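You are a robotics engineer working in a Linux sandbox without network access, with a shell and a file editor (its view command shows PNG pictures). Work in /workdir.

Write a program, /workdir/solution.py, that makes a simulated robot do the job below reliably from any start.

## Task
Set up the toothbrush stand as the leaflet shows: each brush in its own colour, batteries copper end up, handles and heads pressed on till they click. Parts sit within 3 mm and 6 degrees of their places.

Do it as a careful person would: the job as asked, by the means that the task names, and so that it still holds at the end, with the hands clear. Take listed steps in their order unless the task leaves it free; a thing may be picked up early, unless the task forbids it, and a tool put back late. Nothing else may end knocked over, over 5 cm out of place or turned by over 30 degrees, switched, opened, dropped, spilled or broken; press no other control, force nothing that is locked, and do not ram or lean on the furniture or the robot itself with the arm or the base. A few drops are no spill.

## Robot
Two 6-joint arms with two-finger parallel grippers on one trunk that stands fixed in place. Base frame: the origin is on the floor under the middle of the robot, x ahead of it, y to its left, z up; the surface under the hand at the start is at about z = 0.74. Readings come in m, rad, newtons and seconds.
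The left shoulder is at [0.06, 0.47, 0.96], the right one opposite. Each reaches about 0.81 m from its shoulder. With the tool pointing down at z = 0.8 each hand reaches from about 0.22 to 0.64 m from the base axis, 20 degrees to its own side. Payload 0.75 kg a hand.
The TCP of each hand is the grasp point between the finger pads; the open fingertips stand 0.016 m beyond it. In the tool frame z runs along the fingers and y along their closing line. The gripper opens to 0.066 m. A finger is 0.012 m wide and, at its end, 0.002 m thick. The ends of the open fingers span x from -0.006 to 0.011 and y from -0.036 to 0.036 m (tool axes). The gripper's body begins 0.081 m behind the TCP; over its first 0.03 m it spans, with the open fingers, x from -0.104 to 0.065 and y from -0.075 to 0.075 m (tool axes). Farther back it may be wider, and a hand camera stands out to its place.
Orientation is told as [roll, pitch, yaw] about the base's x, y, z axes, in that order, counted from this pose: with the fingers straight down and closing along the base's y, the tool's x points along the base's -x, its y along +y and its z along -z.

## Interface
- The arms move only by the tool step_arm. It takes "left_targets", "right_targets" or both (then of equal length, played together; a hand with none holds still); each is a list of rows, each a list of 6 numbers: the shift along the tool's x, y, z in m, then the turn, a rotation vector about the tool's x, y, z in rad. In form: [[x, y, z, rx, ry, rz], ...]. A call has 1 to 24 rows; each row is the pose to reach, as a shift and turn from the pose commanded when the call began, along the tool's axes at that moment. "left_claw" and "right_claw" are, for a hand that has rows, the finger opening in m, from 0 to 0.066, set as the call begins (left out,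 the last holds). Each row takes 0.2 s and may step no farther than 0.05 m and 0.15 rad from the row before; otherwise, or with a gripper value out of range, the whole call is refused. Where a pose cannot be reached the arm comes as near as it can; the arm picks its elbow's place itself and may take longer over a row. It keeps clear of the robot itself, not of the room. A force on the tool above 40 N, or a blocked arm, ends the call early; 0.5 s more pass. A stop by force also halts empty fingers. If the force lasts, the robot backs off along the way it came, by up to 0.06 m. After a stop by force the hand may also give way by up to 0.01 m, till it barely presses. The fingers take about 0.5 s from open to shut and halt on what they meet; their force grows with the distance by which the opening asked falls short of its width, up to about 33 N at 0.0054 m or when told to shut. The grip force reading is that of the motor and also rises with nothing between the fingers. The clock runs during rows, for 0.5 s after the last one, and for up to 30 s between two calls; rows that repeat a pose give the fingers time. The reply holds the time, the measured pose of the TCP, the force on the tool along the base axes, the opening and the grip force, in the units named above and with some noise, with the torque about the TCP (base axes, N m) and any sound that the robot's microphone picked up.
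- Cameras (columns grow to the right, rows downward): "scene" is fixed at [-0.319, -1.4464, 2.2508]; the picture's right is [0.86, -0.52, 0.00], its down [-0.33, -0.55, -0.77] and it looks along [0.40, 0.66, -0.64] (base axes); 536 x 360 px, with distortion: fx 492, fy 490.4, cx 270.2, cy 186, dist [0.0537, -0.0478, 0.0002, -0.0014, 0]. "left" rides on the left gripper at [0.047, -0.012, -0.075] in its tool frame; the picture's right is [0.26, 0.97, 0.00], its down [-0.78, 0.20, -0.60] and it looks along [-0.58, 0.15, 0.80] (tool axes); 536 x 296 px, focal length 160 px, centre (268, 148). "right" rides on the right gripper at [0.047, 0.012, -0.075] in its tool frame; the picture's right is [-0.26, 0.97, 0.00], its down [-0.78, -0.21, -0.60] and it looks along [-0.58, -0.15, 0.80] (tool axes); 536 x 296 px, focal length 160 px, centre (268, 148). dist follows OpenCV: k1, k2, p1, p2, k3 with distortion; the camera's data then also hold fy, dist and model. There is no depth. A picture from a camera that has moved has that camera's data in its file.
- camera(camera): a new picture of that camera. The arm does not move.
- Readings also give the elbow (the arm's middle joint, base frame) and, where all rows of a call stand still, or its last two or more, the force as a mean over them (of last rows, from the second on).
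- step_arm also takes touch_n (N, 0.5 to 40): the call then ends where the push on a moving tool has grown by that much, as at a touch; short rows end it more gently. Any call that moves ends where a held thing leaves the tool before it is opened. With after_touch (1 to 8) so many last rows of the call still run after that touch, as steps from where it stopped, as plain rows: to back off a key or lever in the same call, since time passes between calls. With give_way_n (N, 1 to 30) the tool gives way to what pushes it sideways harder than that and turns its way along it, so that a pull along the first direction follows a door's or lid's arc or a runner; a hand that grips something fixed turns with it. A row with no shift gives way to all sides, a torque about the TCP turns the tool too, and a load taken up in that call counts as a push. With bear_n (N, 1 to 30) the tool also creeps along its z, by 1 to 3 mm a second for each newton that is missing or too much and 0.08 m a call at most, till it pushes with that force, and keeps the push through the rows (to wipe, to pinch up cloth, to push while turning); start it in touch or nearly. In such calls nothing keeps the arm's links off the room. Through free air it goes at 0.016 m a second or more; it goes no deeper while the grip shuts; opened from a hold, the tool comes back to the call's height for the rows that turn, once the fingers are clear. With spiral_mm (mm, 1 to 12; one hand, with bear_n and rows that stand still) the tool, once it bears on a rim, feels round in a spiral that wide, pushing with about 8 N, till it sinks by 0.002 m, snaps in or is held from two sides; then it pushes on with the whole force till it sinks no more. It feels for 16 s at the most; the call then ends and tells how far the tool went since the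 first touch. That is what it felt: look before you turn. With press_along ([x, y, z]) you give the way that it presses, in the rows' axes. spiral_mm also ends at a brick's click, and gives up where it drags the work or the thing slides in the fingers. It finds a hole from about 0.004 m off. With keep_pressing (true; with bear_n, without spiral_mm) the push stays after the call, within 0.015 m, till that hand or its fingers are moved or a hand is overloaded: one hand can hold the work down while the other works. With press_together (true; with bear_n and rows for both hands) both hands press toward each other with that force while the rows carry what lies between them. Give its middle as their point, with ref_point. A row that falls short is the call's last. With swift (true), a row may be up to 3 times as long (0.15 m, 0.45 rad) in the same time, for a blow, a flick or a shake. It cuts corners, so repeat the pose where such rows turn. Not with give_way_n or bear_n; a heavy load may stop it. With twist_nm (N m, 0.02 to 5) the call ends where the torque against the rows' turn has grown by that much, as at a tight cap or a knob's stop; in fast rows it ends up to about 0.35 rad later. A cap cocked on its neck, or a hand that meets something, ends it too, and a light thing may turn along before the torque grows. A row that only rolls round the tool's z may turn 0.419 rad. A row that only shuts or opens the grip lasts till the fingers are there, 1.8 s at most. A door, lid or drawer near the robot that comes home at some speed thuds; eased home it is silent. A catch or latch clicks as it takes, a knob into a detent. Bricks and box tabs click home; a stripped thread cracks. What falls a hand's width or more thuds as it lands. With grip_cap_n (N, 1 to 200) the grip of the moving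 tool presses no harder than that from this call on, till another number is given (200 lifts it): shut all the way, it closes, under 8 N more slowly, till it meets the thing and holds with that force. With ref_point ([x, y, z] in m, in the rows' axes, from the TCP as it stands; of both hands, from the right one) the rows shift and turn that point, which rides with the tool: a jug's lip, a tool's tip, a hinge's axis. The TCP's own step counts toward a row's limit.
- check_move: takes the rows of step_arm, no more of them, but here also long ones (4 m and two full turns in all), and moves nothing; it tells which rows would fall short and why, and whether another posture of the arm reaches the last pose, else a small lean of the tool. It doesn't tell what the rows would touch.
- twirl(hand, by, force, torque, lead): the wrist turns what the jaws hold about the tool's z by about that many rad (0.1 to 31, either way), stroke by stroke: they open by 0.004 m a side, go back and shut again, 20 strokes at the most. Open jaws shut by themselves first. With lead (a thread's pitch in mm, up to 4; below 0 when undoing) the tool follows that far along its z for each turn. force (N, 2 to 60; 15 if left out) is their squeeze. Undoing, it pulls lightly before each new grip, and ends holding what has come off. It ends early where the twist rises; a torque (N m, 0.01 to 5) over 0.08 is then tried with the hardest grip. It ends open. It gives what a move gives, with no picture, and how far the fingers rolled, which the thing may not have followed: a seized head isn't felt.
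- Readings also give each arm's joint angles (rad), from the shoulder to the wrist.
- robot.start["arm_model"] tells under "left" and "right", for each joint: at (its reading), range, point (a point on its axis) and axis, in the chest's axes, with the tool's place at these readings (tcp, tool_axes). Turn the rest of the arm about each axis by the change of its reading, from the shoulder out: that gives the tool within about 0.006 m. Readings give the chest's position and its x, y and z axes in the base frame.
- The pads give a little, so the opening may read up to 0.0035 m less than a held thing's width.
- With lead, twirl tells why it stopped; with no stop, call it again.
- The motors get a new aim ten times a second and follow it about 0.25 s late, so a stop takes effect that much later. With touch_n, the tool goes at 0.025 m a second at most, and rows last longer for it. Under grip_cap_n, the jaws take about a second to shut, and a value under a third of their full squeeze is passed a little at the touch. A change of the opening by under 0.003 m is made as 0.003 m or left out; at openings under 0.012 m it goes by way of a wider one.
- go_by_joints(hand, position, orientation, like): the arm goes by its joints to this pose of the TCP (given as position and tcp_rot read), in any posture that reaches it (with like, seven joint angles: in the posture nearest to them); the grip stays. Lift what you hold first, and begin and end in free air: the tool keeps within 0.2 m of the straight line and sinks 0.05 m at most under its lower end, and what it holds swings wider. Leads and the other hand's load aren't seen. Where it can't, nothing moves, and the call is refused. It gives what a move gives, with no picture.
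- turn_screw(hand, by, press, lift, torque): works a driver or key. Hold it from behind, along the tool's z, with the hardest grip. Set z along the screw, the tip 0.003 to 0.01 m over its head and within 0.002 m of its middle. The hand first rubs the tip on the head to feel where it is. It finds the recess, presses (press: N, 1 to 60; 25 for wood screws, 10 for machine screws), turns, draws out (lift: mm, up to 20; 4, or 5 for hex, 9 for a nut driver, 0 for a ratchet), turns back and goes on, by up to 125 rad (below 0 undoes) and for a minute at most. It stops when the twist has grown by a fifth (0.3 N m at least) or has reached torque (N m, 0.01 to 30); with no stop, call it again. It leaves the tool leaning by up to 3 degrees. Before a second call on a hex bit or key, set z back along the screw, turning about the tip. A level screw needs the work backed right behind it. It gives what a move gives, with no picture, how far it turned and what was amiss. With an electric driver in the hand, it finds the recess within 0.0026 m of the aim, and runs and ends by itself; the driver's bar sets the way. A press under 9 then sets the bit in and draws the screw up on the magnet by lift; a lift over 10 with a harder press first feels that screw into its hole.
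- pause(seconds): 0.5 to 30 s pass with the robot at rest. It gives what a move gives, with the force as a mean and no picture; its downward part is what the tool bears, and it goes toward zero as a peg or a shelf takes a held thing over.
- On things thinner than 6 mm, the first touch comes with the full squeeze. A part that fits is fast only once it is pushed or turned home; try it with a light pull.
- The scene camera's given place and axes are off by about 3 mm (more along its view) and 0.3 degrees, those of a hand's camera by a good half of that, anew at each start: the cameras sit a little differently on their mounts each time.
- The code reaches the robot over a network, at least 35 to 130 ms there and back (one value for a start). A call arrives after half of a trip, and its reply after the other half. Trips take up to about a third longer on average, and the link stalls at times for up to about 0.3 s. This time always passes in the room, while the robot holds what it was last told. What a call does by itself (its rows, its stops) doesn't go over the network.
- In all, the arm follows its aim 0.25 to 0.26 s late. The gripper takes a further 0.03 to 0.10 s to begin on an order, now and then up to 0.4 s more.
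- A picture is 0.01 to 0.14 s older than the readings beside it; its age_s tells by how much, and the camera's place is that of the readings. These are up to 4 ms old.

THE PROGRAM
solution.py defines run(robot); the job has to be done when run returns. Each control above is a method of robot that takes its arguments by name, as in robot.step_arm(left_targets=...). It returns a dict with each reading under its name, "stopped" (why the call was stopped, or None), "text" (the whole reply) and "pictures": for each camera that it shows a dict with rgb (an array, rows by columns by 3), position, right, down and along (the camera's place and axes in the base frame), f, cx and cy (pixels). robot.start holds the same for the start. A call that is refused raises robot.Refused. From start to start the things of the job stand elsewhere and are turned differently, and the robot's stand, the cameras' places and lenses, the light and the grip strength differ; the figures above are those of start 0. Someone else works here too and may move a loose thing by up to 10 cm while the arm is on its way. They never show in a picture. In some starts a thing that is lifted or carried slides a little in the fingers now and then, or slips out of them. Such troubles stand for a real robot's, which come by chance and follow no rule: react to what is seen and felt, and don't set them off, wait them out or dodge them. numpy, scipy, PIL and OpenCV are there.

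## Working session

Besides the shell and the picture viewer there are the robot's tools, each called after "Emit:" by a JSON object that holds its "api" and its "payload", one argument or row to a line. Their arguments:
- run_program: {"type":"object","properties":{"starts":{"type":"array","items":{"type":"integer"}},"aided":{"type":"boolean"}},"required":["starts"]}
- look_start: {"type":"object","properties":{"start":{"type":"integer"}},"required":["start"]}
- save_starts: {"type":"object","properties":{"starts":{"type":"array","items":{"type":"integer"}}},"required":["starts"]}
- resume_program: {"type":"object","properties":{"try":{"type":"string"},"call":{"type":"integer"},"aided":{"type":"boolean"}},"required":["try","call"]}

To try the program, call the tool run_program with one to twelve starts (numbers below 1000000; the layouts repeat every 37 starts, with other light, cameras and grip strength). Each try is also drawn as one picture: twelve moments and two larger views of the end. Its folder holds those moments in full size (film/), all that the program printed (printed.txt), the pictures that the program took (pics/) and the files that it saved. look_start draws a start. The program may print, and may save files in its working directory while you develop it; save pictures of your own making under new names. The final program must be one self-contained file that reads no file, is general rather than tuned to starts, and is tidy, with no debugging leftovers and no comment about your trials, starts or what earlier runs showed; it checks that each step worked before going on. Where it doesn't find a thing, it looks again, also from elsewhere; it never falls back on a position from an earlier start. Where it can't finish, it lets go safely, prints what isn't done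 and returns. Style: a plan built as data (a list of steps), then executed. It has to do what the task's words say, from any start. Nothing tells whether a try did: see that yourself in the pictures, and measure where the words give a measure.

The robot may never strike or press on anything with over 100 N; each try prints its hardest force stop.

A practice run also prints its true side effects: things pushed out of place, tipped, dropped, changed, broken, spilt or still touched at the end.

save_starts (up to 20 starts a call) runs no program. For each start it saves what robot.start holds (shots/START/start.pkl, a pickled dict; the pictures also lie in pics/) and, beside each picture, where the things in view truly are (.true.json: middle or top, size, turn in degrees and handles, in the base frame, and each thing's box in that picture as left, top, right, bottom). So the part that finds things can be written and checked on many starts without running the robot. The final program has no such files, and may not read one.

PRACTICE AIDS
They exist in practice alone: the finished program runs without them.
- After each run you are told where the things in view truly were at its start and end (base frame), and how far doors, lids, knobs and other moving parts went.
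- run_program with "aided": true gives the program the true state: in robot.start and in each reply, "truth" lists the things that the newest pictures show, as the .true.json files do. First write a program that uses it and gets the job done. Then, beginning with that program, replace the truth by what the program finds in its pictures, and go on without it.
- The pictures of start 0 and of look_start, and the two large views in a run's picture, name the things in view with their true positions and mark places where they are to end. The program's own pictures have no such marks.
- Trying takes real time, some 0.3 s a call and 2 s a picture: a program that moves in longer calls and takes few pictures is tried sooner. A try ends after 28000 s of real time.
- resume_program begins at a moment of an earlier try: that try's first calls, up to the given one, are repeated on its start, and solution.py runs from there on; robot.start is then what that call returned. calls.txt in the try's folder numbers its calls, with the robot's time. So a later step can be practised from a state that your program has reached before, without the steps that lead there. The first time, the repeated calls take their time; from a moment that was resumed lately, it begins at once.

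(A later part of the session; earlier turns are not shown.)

Emit:
{"api": "run_program", "payload": {
  "starts": [53,57,64,65,52,29,66,67,68,69,70,71],
  "aided": true
}}

```text
start 53: the program ran to its end; ended at 936 s after 588 calls; force stops 0; side effects: none; picture: runs/025_start53/film.png
truly, at the start (base frame, m): toothbrush stand middle [0.585, 0.02, 0.755], turned -96.0 degrees; sand timer middle [0.729, 0.338, 0.79], turned -81.0 degrees; mint toothpaste tube middle [0.64, -0.28, 0.81], turned -90.0 degrees; rinsing beaker middle [0.712, 0.451, 0.788], turned -81.0 degrees; battery cup middle [0.616, 0.349, 0.769], turned -81.0 degrees; toothbrush battery middle [0.508, 0.462, 0.773], turned -81.0 degrees; battery cup middle [0.597, 0.475, 0.769], turned -81.0 degrees; toothbrush battery middle [0.518, 0.399, 0.773], turned -81.0 degrees; battery cup middle [0.626, 0.285, 0.769], turned -81.0 degrees; toothbrush battery middle [0.527, 0.335, 0.773], turned -81.0 degrees; battery cup middle [0.607, 0.412, 0.769], turned -81.0 degrees; toothbrush battery middle [0.537, 0.272, 0.773], turned -81.0 degrees; brush handle middle [0.535, -0.248, 0.8], turned -90.0 degrees; brush head middle [0.428, -0.376, 0.785], turned -90.0 degrees; brush handle middle [0.535, -0.376, 0.8], turned -90.0 degrees; brush head middle [0.428, -0.312, 0.785], turned -90.0 degrees
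truly, at the end (base frame, m): toothbrush stand middle [0.319, -0.015, 0.755], turned -75.0 degrees; sand timer middle [0.327, 0.079, 0.798], turned -36.0 degrees; mint toothpaste tube middle [0.349, -0.003, 0.818], turned -75.0 degrees; rinsing beaker middle [0.37, -0.093, 0.796], turned -95.0 degrees; battery cup middle [0.291, -0.056, 0.777], turned -81.0 degrees; battery cup middle [0.307, -0.119, 0.777], turned -90.0 degrees; brush handle middle [0.258, 0.069, 0.842], turned -72.0 degrees; brush head middle [0.255, 0.069, 0.913], turned -75.0 degrees; brush handle middle [0.274, 0.006, 0.842], turned -73.0 degrees; brush head middle [0.272, 0.006, 0.913], turned -74.0 degrees; brush handle middle [0.291, -0.056, 0.842], turned -75.0 degrees; brush head middle [0.289, -0.056, 0.913], turned -74.0 degrees; brush handle middle [0.307, -0.119, 0.842], turned -75.0 degrees; brush head middle [0.306, -0.119, 0.913], turned -75.0 degrees; brush board middle [0.541, -0.281, 0.752], turned -90.0 degrees; battery board middle [0.631, 0.383, 0.75], turned -81.0 degrees

start 57: the program ran to its end; ended at 923 s after 610 calls; force stops 0; side effects: none; picture: runs/025_start57/film.png
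truly, at the start (base frame, m): toothbrush stand middle [0.555, 0.054, 0.755], turned -83.0 degrees; sand timer middle [0.741, 0.385, 0.79], turned -75.0 degrees; mint toothpaste tube middle [0.631, -0.271, 0.81], turned -91.0 degrees; rinsing beaker middle [0.712, 0.497, 0.788], turned -75.0 degrees; battery cup middle [0.628, 0.385, 0.769], turned -75.0 degrees; toothbrush battery middle [0.508, 0.486, 0.773], turned -75.0 degrees; battery cup middle [0.595, 0.509, 0.769], turned -75.0 degrees; toothbrush battery middle [0.524, 0.424, 0.773], turned -75.0 degrees; battery cup middle [0.644, 0.323, 0.769], turned -75.0 degrees; toothbrush battery middle [0.541, 0.362, 0.773], turned -75.0 degrees; battery cup middle [0.612, 0.447, 0.769], turned -75.0 degrees; toothbrush battery middle [0.557, 0.3, 0.773], turned -75.0 degrees; brush handle middle [0.527, -0.237, 0.8], turned -91.0 degrees; brush head middle [0.417, -0.362, 0.785], turned -91.0 degrees; brush handle middle [0.524, -0.364, 0.8], turned -91.0 degrees; brush head middle [0.419, -0.298, 0.785], turned -91.0 degrees
truly, at the end (base frame, m): toothbrush stand middle [0.319, 0.003, 0.755], turned -74.0 degrees; sand timer middle [0.324, 0.098, 0.798], turned -59.0 degrees; mint toothpaste tube middle [0.348, 0.017, 0.818], turned -73.0 degrees; rinsing beaker middle [0.372, -0.072, 0.796], turned -88.0 degrees; battery cup middle [0.31, -0.1, 0.777], turned -104.0 degrees; brush handle middle [0.255, 0.086, 0.842], turned -73.0 degrees; brush head middle [0.253, 0.085, 0.913], turned -76.0 degrees; brush handle middle [0.273, 0.024, 0.842], turned -73.0 degrees; brush head middle [0.271, 0.023, 0.913], turned -73.0 degrees; brush handle middle [0.291, -0.039, 0.842], turned -73.0 degrees; brush head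 middle [0.289, -0.039, 0.913], turned -73.0 degrees; brush handle middle [0.31, -0.1, 0.842], turned -74.0 degrees; brush head middle [0.308, -0.101, 0.913], turned -72.0 degrees; brush board middle [0.529, -0.267, 0.752], turned -92.0 degrees; battery board middle [0.639, 0.421, 0.75], turned -75.0 degrees

start 64: the program ran to its end; ended at 1074 s after 686 calls; force stops 0; side effects: none; picture: runs/025_start64/film.png
truly, at the start (base frame, m): toothbrush stand middle [0.545, 0.081, 0.755], turned -89.0 degrees; sand timer middle [0.719, 0.348, 0.79], turned -84.0 degrees; mint toothpaste tube middle [0.64, -0.28, 0.81], turned -90.0 degrees; rinsing beaker middle [0.707, 0.463, 0.788], turned -84.0 degrees; battery cup middle [0.607, 0.364, 0.769], turned -84.0 degrees; toothbrush battery middle [0.503, 0.482, 0.773], turned -84.0 degrees; battery cup middle [0.593, 0.492, 0.769], turned -84.0 degrees; toothbrush battery middle [0.51, 0.418, 0.773], turned -84.0 degrees; battery cup middle [0.613, 0.301, 0.769], turned -84.0 degrees; toothbrush battery middle [0.517, 0.355, 0.773], turned -84.0 degrees; battery cup middle [0.6, 0.428, 0.769], turned -84.0 degrees; toothbrush battery middle [0.524, 0.291, 0.773], turned -84.0 degrees; brush handle middle [0.535, -0.248, 0.8], turned -90.0 degrees; brush head middle [0.428, -0.376, 0.785], turned -90.0 degrees; brush handle middle [0.535, -0.376, 0.8], turned -90.0 degrees; brush head middle [0.428, -0.312, 0.785], turned -90.0 degrees
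truly, at the end (base frame, m): toothbrush stand middle [0.322, -0.02, 0.755], turned -73.0 degrees; sand timer middle [0.327, 0.075, 0.798], turned -36.0 degrees; mint toothpaste tube middle [0.351, -0.005, 0.818], turned -73.0 degrees; rinsing beaker middle [0.376, -0.095, 0.796], turned -96.0 degrees; battery cup middle [0.314, -0.124, 0.777], turned -36.0 degrees; brush handle middle [0.258, 0.063, 0.842], turned -71.0 degrees; brush head middle [0.256, 0.063, 0.913], turned -73.0 degrees; brush handle middle [0.277, 0.0, 0.842], turned -74.0 degrees; brush head middle [0.275, -0.001, 0.913], turned -74.0 degrees; brush handle middle [0.295, -0.061, 0.842], turned -71.0 degrees; brush head middle [0.293, -0.062, 0.913], turned -72.0 degrees; brush handle middle [0.314, -0.124, 0.842], turned -70.0 degrees; brush head middle [0.313, -0.125, 0.913], turned -70.0 degrees; brush board middle [0.541, -0.284, 0.752], turned -89.0 degrees; battery board middle [0.622, 0.398, 0.75], turned -84.0 degrees
Trouble in fit cup blue - the blue cup is not where it was

start 65: the program ran to its end; ended at 931 s after 611 calls; force stops 0; side effects: none; picture: runs/025_start65/film.png
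truly, at the start (base frame, m): toothbrush stand middle [0.554, 0.027, 0.755], turned -110.0 degrees; sand timer middle [0.76, 0.353, 0.79], turned -88.0 degrees; mint toothpaste tube middle [0.633, -0.283, 0.81], turned -93.0 degrees; rinsing beaker middle [0.755, 0.468, 0.788], turned -88.0 degrees; battery cup middle [0.649, 0.377, 0.769], turned -88.0 degrees; toothbrush battery middle [0.554, 0.501, 0.773], turned -88.0 degrees; battery cup middle [0.644, 0.504, 0.769], turned -88.0 degrees; toothbrush battery middle [0.556, 0.437, 0.773], turned -88.0 degrees; battery cup middle [0.651, 0.313, 0.769], turned -88.0 degrees; toothbrush battery middle [0.559, 0.373, 0.773], turned -88.0 degrees; battery cup middle [0.646, 0.441, 0.769], turned -88.0 degrees; toothbrush battery middle [0.561, 0.309, 0.773], turned -88.0 degrees; brush handle middle [0.53, -0.245, 0.8], turned -93.0 degrees; brush head middle [0.416, -0.367, 0.785], turned -93.0 degrees; brush handle middle [0.523, -0.373, 0.8], turned -93.0 degrees; brush head middle [0.419, -0.303, 0.785], turned -93.0 degrees
truly, at the end (base frame, m): toothbrush stand middle [0.315, -0.01, 0.755], turned -74.0 degrees; mint toothpaste tube middle [0.343, 0.003, 0.818], turned -74.0 degrees; rinsing beaker middle [0.367, -0.087, 0.796], turned -86.0 degrees; battery cup middle [0.251, 0.073, 0.777], turned -59.0 degrees; battery cup middle [0.269, 0.011, 0.777], turned -88.0 degrees; battery cup middle [0.286, -0.052, 0.777], turned -87.0 degrees; battery cup middle [0.305, -0.114, 0.777], turned -104.0 degrees; brush head middle [0.249, 0.073, 0.913], turned -74.0 degrees; brush handle middle [0.269, 0.011, 0.842], turned -75.0 degrees; brush head middle [0.267, 0.011, 0.913], turned -74.0 degrees; brush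 handle middle [0.286, -0.052, 0.842], turned -74.0 degrees; brush head middle [0.285, -0.053, 0.913], turned -73.0 degrees; brush handle middle [0.305, -0.114, 0.842], turned -73.0 degrees; brush head middle [0.303, -0.115, 0.913], turned -74.0 degrees; brush board middle [0.532, -0.278, 0.752], turned -93.0 degrees

start 52: the program ran to its end; ended at 926 s after 592 calls; force stops 0; side effects: none; picture: runs/025_start52/film.png
truly, at the start (base frame, m): toothbrush stand middle [0.549, 0.032, 0.755], turned -96.0 degrees; sand timer middle [0.775, 0.352, 0.79], turned -81.0 degrees; mint toothpaste tube middle [0.64, -0.28, 0.81], turned -90.0 degrees; rinsing beaker middle [0.756, 0.465, 0.788], turned -81.0 degrees; battery cup middle [0.662, 0.362, 0.769], turned -81.0 degrees; toothbrush battery middle [0.552, 0.474, 0.773], turned -81.0 degrees; battery cup middle [0.641, 0.488, 0.769], turned -81.0 degrees; toothbrush battery middle [0.563, 0.41, 0.773], turned -81.0 degrees; battery cup middle [0.672, 0.299, 0.769], turned -81.0 degrees; toothbrush battery middle [0.573, 0.347, 0.773], turned -81.0 degrees; battery cup middle [0.651, 0.425, 0.769], turned -81.0 degrees; toothbrush battery middle [0.583, 0.284, 0.773], turned -81.0 degrees; brush handle middle [0.535, -0.248, 0.8], turned -90.0 degrees; brush head middle [0.428, -0.376, 0.785], turned -90.0 degrees; brush handle middle [0.535, -0.376, 0.8], turned -90.0 degrees; brush head middle [0.428, -0.312, 0.785], turned -90.0 degrees
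truly, at the end (base frame, m): toothbrush stand middle [0.311, -0.018, 0.755], turned -73.0 degrees; sand timer middle [0.316, 0.077, 0.798], turned -35.0 degrees; mint toothpaste tube middle [0.34, -0.004, 0.818], turned -72.0 degrees; rinsing beaker middle [0.366, -0.093, 0.796], turned -89.0 degrees; battery cup middle [0.303, -0.123, 0.777], turned -92.0 degrees; brush handle middle [0.247, 0.064, 0.842], turned -72.0 degrees; brush head middle [0.245, 0.063, 0.913], turned -73.0 degrees; brush handle middle [0.266, 0.001, 0.842], turned -73.0 degrees; brush head middle [0.264, 0.001, 0.913], turned -73.0 degrees; brush handle middle [0.285, -0.061, 0.842], turned -73.0 degrees; brush head middle [0.283, -0.061, 0.913], turned -73.0 degrees; brush handle middle [0.303, -0.123, 0.842], turned -74.0 degrees; brush head middle [0.301, -0.123, 0.913], turned -72.0 degrees; brush board middle [0.539, -0.279, 0.752], turned -90.0 degrees

start 29: the program ran to its end; ended at 927 s after 601 calls; force stops 0; side effects: none; picture: runs/025_start29/film.png
truly, at the start (base frame, m): toothbrush stand middle [0.537, 0.042, 0.755], turned -79.0 degrees; sand timer middle [0.752, 0.33, 0.79], turned -97.0 degrees; mint toothpaste tube middle [0.636, -0.276, 0.81], turned -92.0 degrees; rinsing beaker middle [0.766, 0.444, 0.788], turned -97.0 degrees; battery cup middle [0.646, 0.371, 0.769], turned -97.0 degrees; toothbrush battery middle [0.573, 0.509, 0.773], turned -97.0 degrees; battery cup middle [0.662, 0.498, 0.769], turned -97.0 degrees; toothbrush battery middle [0.565, 0.445, 0.773], turned -97.0 degrees; battery cup middle [0.639, 0.307, 0.769], turned -97.0 degrees; toothbrush battery middle [0.557, 0.381, 0.773], turned -97.0 degrees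; battery cup middle [0.654, 0.434, 0.769], turned -97.0 degrees; toothbrush battery middle [0.549, 0.318, 0.773], turned -97.0 degrees; brush handle middle [0.532, -0.24, 0.8], turned -92.0 degrees; brush head middle [0.421, -0.365, 0.785], turned -92.0 degrees; brush handle middle [0.528, -0.368, 0.8], turned -92.0 degrees; brush head middle [0.423, -0.301, 0.785], turned -92.0 degrees
truly, at the end (base frame, m): toothbrush stand middle [0.324, -0.007, 0.755], turned -73.0 degrees; sand timer middle [0.329, 0.088, 0.798], turned -50.0 degrees; mint toothpaste tube middle [0.353, 0.007, 0.818], turned -72.0 degrees; rinsing beaker middle [0.378, -0.083, 0.796], turned -95.0 degrees; battery cup middle [0.316, -0.112, 0.777], turned -115.0 degrees; brush handle middle [0.259, 0.076, 0.842], turned -73.0 degrees; brush head middle [0.258, 0.075, 0.913], turned -74.0 degrees; brush handle middle [0.278, 0.013, 0.842], turned -73.0 degrees; brush head middle [0.276, 0.012, 0.913], turned -72.0 degrees; brush handle middle [0.297, -0.049, 0.842], turned -73.0 degrees; brush head middle [0.296, -0.049, 0.913], turned -73.0 degrees; brush handle middle [0.316, -0.112, 0.842], turned -69.0 degrees; brush head middle [0.314, -0.112, 0.913], turned -72.0 degrees; brush board middle [0.535, -0.272, 0.752], turned -92.0 degrees

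start 66: the program ran to its end; ended at 935 s after 600 calls; force stops 0; side effects: none; picture: runs/025_start66/film.png
truly, at the start (base frame, m): toothbrush stand middle [0.537, 0.042, 0.755], turned -79.0 degrees; sand timer middle [0.752, 0.33, 0.79], turned -97.0 degrees; mint toothpaste tube middle [0.636, -0.276, 0.81], turned -92.0 degrees; rinsing beaker middle [0.766, 0.444, 0.788], turned -97.0 degrees; battery cup middle [0.646, 0.371, 0.769], turned -97.0 degrees; toothbrush battery middle [0.572, 0.509, 0.773], turned -97.0 degrees; battery cup middle [0.662, 0.498, 0.769], turned -97.0 degrees; toothbrush battery middle [0.565, 0.445, 0.773], turned -97.0 degrees; battery cup middle [0.639, 0.307, 0.769], turned -97.0 degrees; toothbrush battery middle [0.557, 0.382, 0.773], turned -97.0 degrees; battery cup middle [0.654, 0.434, 0.769], turned -97.0 degrees; toothbrush battery middle [0.549, 0.318, 0.773], turned -97.0 degrees; brush handle middle [0.532, -0.24, 0.8], turned -92.0 degrees; brush head middle [0.421, -0.364, 0.785], turned -92.0 degrees; brush handle middle [0.528, -0.368, 0.8], turned -92.0 degrees; brush head middle [0.423, -0.3, 0.785], turned -92.0 degrees
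truly, at the end (base frame, m): toothbrush stand middle [0.331, -0.005, 0.755], turned -74.0 degrees; mint toothpaste tube middle [0.36, 0.009, 0.818], turned -74.0 degrees; rinsing beaker middle [0.384, -0.081, 0.796], turned -97.0 degrees; battery cup middle [0.303, -0.047, 0.777], turned -82.0 degrees; battery cup middle [0.322, -0.109, 0.777], turned -121.0 degrees; brush head middle [0.266, 0.078, 0.913], turned -74.0 degrees; brush handle middle [0.286, 0.016, 0.842], turned -74.0 degrees; brush head middle [0.284, 0.016, 0.913], turned -76.0 degrees; brush handle middle [0.303, -0.047, 0.842], turned -75.0 degrees; brush head middle [0.301, -0.047, 0.913], turned -74.0 degrees; brush handle middle [0.322, -0.109, 0.842], turned -75.0 degrees; brush head middle [0.32, -0.11, 0.913], turned -73.0 degrees; brush board middle [0.535, -0.272, 0.752], turned -92.0 degrees
Trouble in fit cup yellow - the yellow cup is not where it was

start 67: the program ran to its end; ended at 964 s after 611 calls; force stops 0; side effects: none; picture: runs/025_start67/film.png
truly, at the start (base frame, m): toothbrush stand middle [0.556, 0.03, 0.755], turned -72.0 degrees; sand timer middle [0.762, 0.367, 0.79], turned -83.0 degrees; mint toothpaste tube middle [0.635, -0.274, 0.81], turned -90.0 degrees; rinsing beaker middle [0.749, 0.481, 0.788], turned -83.0 degrees; battery cup middle [0.65, 0.382, 0.769], turned -83.0 degrees; toothbrush battery middle [0.545, 0.498, 0.773], turned -83.0 degrees; battery cup middle [0.635, 0.509, 0.769], turned -83.0 degrees; toothbrush battery middle [0.553, 0.435, 0.773], turned -83.0 degrees; battery cup middle [0.657, 0.318, 0.769], turned -83.0 degrees; toothbrush battery middle [0.56, 0.371, 0.773], turned -83.0 degrees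; battery cup middle [0.642, 0.445, 0.769], turned -83.0 degrees; toothbrush battery middle [0.568, 0.308, 0.773], turned -83.0 degrees; brush handle middle [0.53, -0.243, 0.8], turned -90.0 degrees; brush head middle [0.423, -0.371, 0.785], turned -90.0 degrees; brush handle middle [0.53, -0.371, 0.8], turned -90.0 degrees; brush head middle [0.423, -0.307, 0.785], turned -90.0 degrees
truly, at the end (base frame, m): toothbrush stand middle [0.322, -0.005, 0.755], turned -75.0 degrees; sand timer middle [0.329, 0.089, 0.798], turned -22.0 degrees; mint toothpaste tube middle [0.352, 0.008, 0.818], turned -74.0 degrees; rinsing beaker middle [0.374, -0.082, 0.796], turned -78.0 degrees; battery cup middle [0.294, -0.046, 0.777], turned -81.0 degrees; battery cup middle [0.311, -0.109, 0.777], turned -102.0 degrees; brush handle middle [0.259, 0.078, 0.842], turned -75.0 degrees; brush head middle [0.258, 0.078, 0.913], turned -77.0 degrees; brush handle middle [0.278, 0.016, 0.842], turned -75.0 degrees; brush head middle [0.276, 0.016, 0.913], turned -75.0 degrees; brush handle middle [0.294, -0.046, 0.842], turned -75.0 degrees; brush head middle [0.292, -0.047, 0.913], turned -76.0 degrees; brush handle middle [0.311, -0.109, 0.842], turned -75.0 degrees; brush head middle [0.309, -0.11, 0.913], turned -75.0 degrees; brush board middle [0.534, -0.273, 0.752], turned -90.0 degrees
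Trouble in drag left - the stand is not where it was

start 68: the program ran to its end; ended at 885 s after 567 calls; force stops 0; side effects: none; picture: runs/025_start68/film.png
truly, at the start (base frame, m): toothbrush stand middle [0.602, 0.023, 0.755], turned -98.0 degrees; sand timer middle [0.754, 0.349, 0.79], turned -84.0 degrees; mint toothpaste tube middle [0.64, -0.28, 0.81], turned -90.0 degrees; rinsing beaker middle [0.742, 0.464, 0.788], turned -84.0 degrees; battery cup middle [0.642, 0.365, 0.769], turned -84.0 degrees; toothbrush battery middle [0.539, 0.483, 0.773], turned -84.0 degrees; battery cup middle [0.628, 0.493, 0.769], turned -84.0 degrees; toothbrush battery middle [0.545, 0.419, 0.773], turned -84.0 degrees; battery cup middle [0.649, 0.302, 0.769], turned -84.0 degrees; toothbrush battery middle [0.552, 0.356, 0.773], turned -84.0 degrees; battery cup middle [0.635, 0.429, 0.769], turned -84.0 degrees; toothbrush battery middle [0.559, 0.292, 0.773], turned -84.0 degrees; brush handle middle [0.535, -0.248, 0.8], turned -90.0 degrees; brush head middle [0.428, -0.376, 0.785], turned -90.0 degrees; brush handle middle [0.535, -0.376, 0.8], turned -90.0 degrees; brush head middle [0.428, -0.312, 0.785], turned -90.0 degrees
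truly, at the end (base frame, m): toothbrush stand middle [0.311, -0.018, 0.755], turned -73.0 degrees; sand timer middle [0.316, 0.077, 0.798], turned -38.0 degrees; mint toothpaste tube middle [0.34, -0.003, 0.818], turned -72.0 degrees; rinsing beaker middle [0.365, -0.092, 0.796], turned -95.0 degrees; battery cup middle [0.247, 0.065, 0.777], turned -51.0 degrees; battery cup middle [0.284, -0.059, 0.777], turned -97.0 degrees; battery cup middle [0.302, -0.122, 0.777], turned -86.0 degrees; brush handle middle [0.247, 0.065, 0.842], turned -73.0 degrees; brush head middle [0.245, 0.065, 0.913], turned -73.0 degrees; brush handle middle [0.265, 0.003, 0.842], turned -74.0 degrees; brush head middle [0.263, 0.002, 0.913], turned -73.0 degrees; brush handle middle [0.284, -0.059, 0.842], turned -73.0 degrees; brush head middle [0.282, -0.06, 0.913], turned -74.0 degrees; brush handle middle [0.302, -0.122, 0.842], turned -72.0 degrees; brush head middle [0.3, -0.122, 0.913], turned -74.0 degrees; brush board middle [0.538, -0.28, 0.752], turned -90.0 degrees

start 69: the program ran to its end; ended at 936 s after 608 calls; force stops 0; side effects: none; picture: runs/025_start69/film.png
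truly, at the start (base frame, m): toothbrush stand middle [0.586, 0.066, 0.755], turned -104.0 degrees; sand timer middle [0.757, 0.397, 0.79], turned -69.0 degrees; mint toothpaste tube middle [0.635, -0.275, 0.81], turned -91.0 degrees; rinsing beaker middle [0.716, 0.504, 0.788], turned -69.0 degrees; battery cup middle [0.644, 0.384, 0.769], turned -69.0 degrees; toothbrush battery middle [0.514, 0.472, 0.773], turned -69.0 degrees; battery cup middle [0.598, 0.504, 0.769], turned -69.0 degrees; toothbrush battery middle [0.537, 0.412, 0.773], turned -69.0 degrees; battery cup middle [0.667, 0.324, 0.769], turned -69.0 degrees; toothbrush battery middle [0.56, 0.352, 0.773], turned -69.0 degrees; battery cup middle [0.621, 0.444, 0.769], turned -69.0 degrees; toothbrush battery middle [0.582, 0.292, 0.773], turned -69.0 degrees; brush handle middle [0.53, -0.242, 0.8], turned -91.0 degrees; brush head middle [0.422, -0.368, 0.785], turned -91.0 degrees; brush handle middle [0.529, -0.369, 0.8], turned -91.0 degrees; brush head middle [0.422, -0.304, 0.785], turned -91.0 degrees
truly, at the end (base frame, m): toothbrush stand middle [0.328, -0.004, 0.755], turned -75.0 degrees; sand timer middle [0.336, 0.091, 0.798], turned -53.0 degrees; mint toothpaste tube middle [0.358, 0.01, 0.818], turned -75.0 degrees; rinsing beaker middle [0.38, -0.08, 0.796], turned -84.0 degrees; battery cup middle [0.267, 0.08, 0.777], turned -45.0 degrees; battery cup middle [0.317, -0.107, 0.777], turned -110.0 degrees; brush head middle [0.281, 0.017, 0.913], turned -73.0 degrees; brush handle middle [0.3, -0.045, 0.842], turned -75.0 degrees; brush head middle [0.298, -0.045, 0.913], turned -75.0 degrees; brush handle middle [0.317, -0.107, 0.842], turned -74.0 degrees; brush head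 middle [0.315, -0.108, 0.913], turned -73.0 degrees; brush board middle [0.533, -0.271, 0.752], turned -91.0 degrees; battery board middle [0.651, 0.421, 0.75], turned -69.0 degrees

start 70: the program ran to its end; ended at 911 s after 588 calls; force stops 0; side effects: none; picture: runs/025_start70/film.png
truly, at the start (base frame, m): toothbrush stand middle [0.597, 0.026, 0.755], turned -102.0 degrees; sand timer middle [0.766, 0.358, 0.79], turned -75.0 degrees; mint toothpaste tube middle [0.633, -0.282, 0.81], turned -92.0 degrees; rinsing beaker middle [0.736, 0.469, 0.788], turned -75.0 degrees; battery cup middle [0.653, 0.357, 0.769], turned -75.0 degrees; toothbrush battery middle [0.532, 0.456, 0.773], turned -75.0 degrees; battery cup middle [0.619, 0.48, 0.769], turned -75.0 degrees; toothbrush battery middle [0.549, 0.395, 0.773], turned -75.0 degrees; battery cup middle [0.67, 0.295, 0.769], turned -75.0 degrees; toothbrush battery middle [0.566, 0.333, 0.773], turned -75.0 degrees; battery cup middle [0.636, 0.418, 0.769], turned -75.0 degrees; toothbrush battery middle [0.583, 0.271, 0.773], turned -75.0 degrees; brush handle middle [0.53, -0.246, 0.8], turned -92.0 degrees; brush head middle [0.418, -0.37, 0.785], turned -92.0 degrees; brush handle middle [0.525, -0.374, 0.8], turned -92.0 degrees; brush head middle [0.42, -0.306, 0.785], turned -92.0 degrees
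truly, at the end (base frame, m): toothbrush stand middle [0.331, -0.008, 0.755], turned -75.0 degrees; sand timer middle [0.339, 0.087, 0.798], turned -29.0 degrees; mint toothpaste tube middle [0.36, 0.005, 0.818], turned -74.0 degrees; rinsing beaker middle [0.382, -0.085, 0.796], turned -75.0 degrees; battery cup middle [0.303, -0.049, 0.777], turned -75.0 degrees; battery cup middle [0.319, -0.112, 0.777], turned -105.0 degrees; brush handle middle [0.27, 0.076, 0.842], turned -74.0 degrees; brush head middle [0.268, 0.076, 0.913], turned -77.0 degrees; brush handle middle [0.286, 0.013, 0.842], turned -74.0 degrees; brush head middle [0.285, 0.013, 0.913], turned -74.0 degrees; brush handle middle [0.303, -0.049, 0.842], turned -75.0 degrees; brush head middle [0.301, -0.05, 0.913], turned -75.0 degrees; brush handle middle [0.319, -0.112, 0.842], turned -73.0 degrees; brush head middle [0.318, -0.112, 0.913], turned -74.0 degrees; brush board middle [0.53, -0.279, 0.752], turned -92.0 degrees; battery board middle [0.663, 0.393, 0.75], turned -75.0 degrees
Trouble in fit cup blue - the blue cup is not where it was

start 71: the program ran to its end; ended at 968 s after 606 calls; force stops 0; side effects: none; picture: runs/025_start71/film.png
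truly, at the start (base frame, m): toothbrush stand middle [0.579, 0.029, 0.755], turned -101.0 degrees; sand timer middle [0.75, 0.326, 0.79], turned -91.0 degrees; mint toothpaste tube middle [0.64, -0.28, 0.81], turned -90.0 degrees; rinsing beaker middle [0.751, 0.441, 0.788], turned -91.0 degrees; battery cup middle [0.64, 0.356, 0.769], turned -91.0 degrees; toothbrush battery middle [0.552, 0.484, 0.773], turned -91.0 degrees; battery cup middle [0.642, 0.484, 0.769], turned -91.0 degrees; toothbrush battery middle [0.551, 0.42, 0.773], turned -91.0 degrees; battery cup middle [0.639, 0.292, 0.769], turned -91.0 degrees; toothbrush battery middle [0.55, 0.356, 0.773], turned -91.0 degrees; battery cup middle [0.641, 0.42, 0.769], turned -91.0 degrees; toothbrush battery middle [0.549, 0.292, 0.773], turned -91.0 degrees; brush handle middle [0.535, -0.248, 0.8], turned -90.0 degrees; brush head middle [0.428, -0.376, 0.785], turned -90.0 degrees; brush handle middle [0.535, -0.376, 0.8], turned -90.0 degrees; brush head middle [0.428, -0.312, 0.785], turned -90.0 degrees
truly, at the end (base frame, m): toothbrush stand middle [0.321, -0.015, 0.755], turned -74.0 degrees; sand timer middle [0.326, 0.08, 0.798], turned -43.0 degrees; mint toothpaste tube middle [0.35, 0.0, 0.818], turned -73.0 degrees; rinsing beaker middle [0.374, -0.091, 0.796], turned -88.0 degrees; battery cup middle [0.311, -0.118, 0.777], turned -104.0 degrees; brush handle middle [0.258, 0.069, 0.842], turned -74.0 degrees; brush head middle [0.256, 0.068, 0.913], turned -74.0 degrees; brush handle middle [0.276, 0.006, 0.842], turned -74.0 degrees; brush head middle [0.274, 0.005, 0.913], turned -74.0 degrees; brush handle middle [0.294, -0.056, 0.842], turned -74.0 degrees; brush head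 middle [0.292, -0.057, 0.913], turned -75.0 degrees; brush handle middle [0.311, -0.118, 0.842], turned -75.0 degrees; brush head middle [0.309, -0.119, 0.913], turned -75.0 degrees; brush board middle [0.54, -0.28, 0.752], turned -90.0 degrees; battery board middle [0.659, 0.388, 0.75], turned -91.0 degrees
```

```bash
cd /workdir && python3 j.py 025 2>&1 | head -120
```

```text
025_start29 park left 600 | 19/19 max 1.2mm yaw +0,+0,+0,+4,-1,+1,+0,+1,+1 handle3:0.7/+4/z+0/t0(age0)
   tries drag3 bea2 tim3 han2 hea2 | slips 2.0,-1@319 2.5,-4@315 5.0,0@312 | fronts 
025_start52 park left 591 | 19/19 max 1.3mm yaw +1,+0,+0,-1,+0,+0,+0,+1,+1 
   tries drag4 tub2 | slips 2.5,0@325 | fronts 
025_start53 park left 587 | 19/19 max 1.6mm yaw +3,+2,+0,+0,+0,+1,+1,+0,+0 
   tries drag2 drag3 | slips 2.0,0@277 4.0,0@148 | fronts 0.51,25@501 0.46,-1@505
025_start57 park left 609 | 19/19 max 1.4mm yaw +1,+1,+1,+0,-2,+1,+1,+2,+1 
   tries drag4 drag3 | slips  | fronts 
025_start64 park left 685 | 19/19 max 1.6mm yaw +2,-1,+2,+3,+0,-1,+1,+3,+0 
   tries drag3 bat4 bat5 drag3 han4 | slips -2.5,4@352 -2.0,2@349 -2.0,0@333 -2.0,4@337 | fronts 
    233 TROUBLE the blue cup is not where it was
025_start65 park left 610 | 19/19 max 1.5mm yaw +0,-1,+0,+1,+0,+0,+1,+0,+0 
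   tries drag2 drag3 han4 han2 | slips 0.5,2@498 | fronts 
025_start66 park left 599 | 19/19 max 1.0mm yaw +0,+0,-1,-1,+0,-2,+0,+1,+0 
   tries drag3 tim2 han2 hea3 | slips 3.0,0@173 | fronts 0.60,-25@536
    152 TROUBLE the yellow cup is not where it was
025_start67 park left 610 | 19/19 max 1.7mm yaw +0,+0,+0,+0,-2,+0,-1,+0,+1 
   tries drag3 bea2 tim2 tub4 drag2 | slips 2.5,0@441 0.0,5@155 0.0,3@151 | fronts 
    48 TROUBLE the stand is not where it was
025_start68 park left 566 | 19/19 max 2.1mm yaw +0,-1,+0,+1,+0,+0,-1,-1,+1 
   tries drag3 han2 | slips  | fronts 0.83,9@457
025_start69 park left 607 | 19/19 max 1.3mm yaw +1,-1,+0,+1,+0,+2,+0,+2,+0 
   tries drag3 tub4 han3 | slips 0.0,2@153 | fronts 0.67,6@516
    40 STOP stopped in row 19 (left hand): the held thing left the tool; the commanded pose is now the measured one
025_start70 park left 587 | 19/19 max 1.2mm yaw +1,+1,+0,+2,-2,+1,+0,+1,+1 
   tries drag3 tim2 | slips  | fronts 
    227 TROUBLE the blue cup is not where it was
025_start71 park left 605 | 19/19 max 1.4mm yaw +0,+0,+0,-1,+0,+0,-1,-1,+1 
   tries drag3 tub2 drag3 han2 | slips  | fronts 0.52,27@542
```

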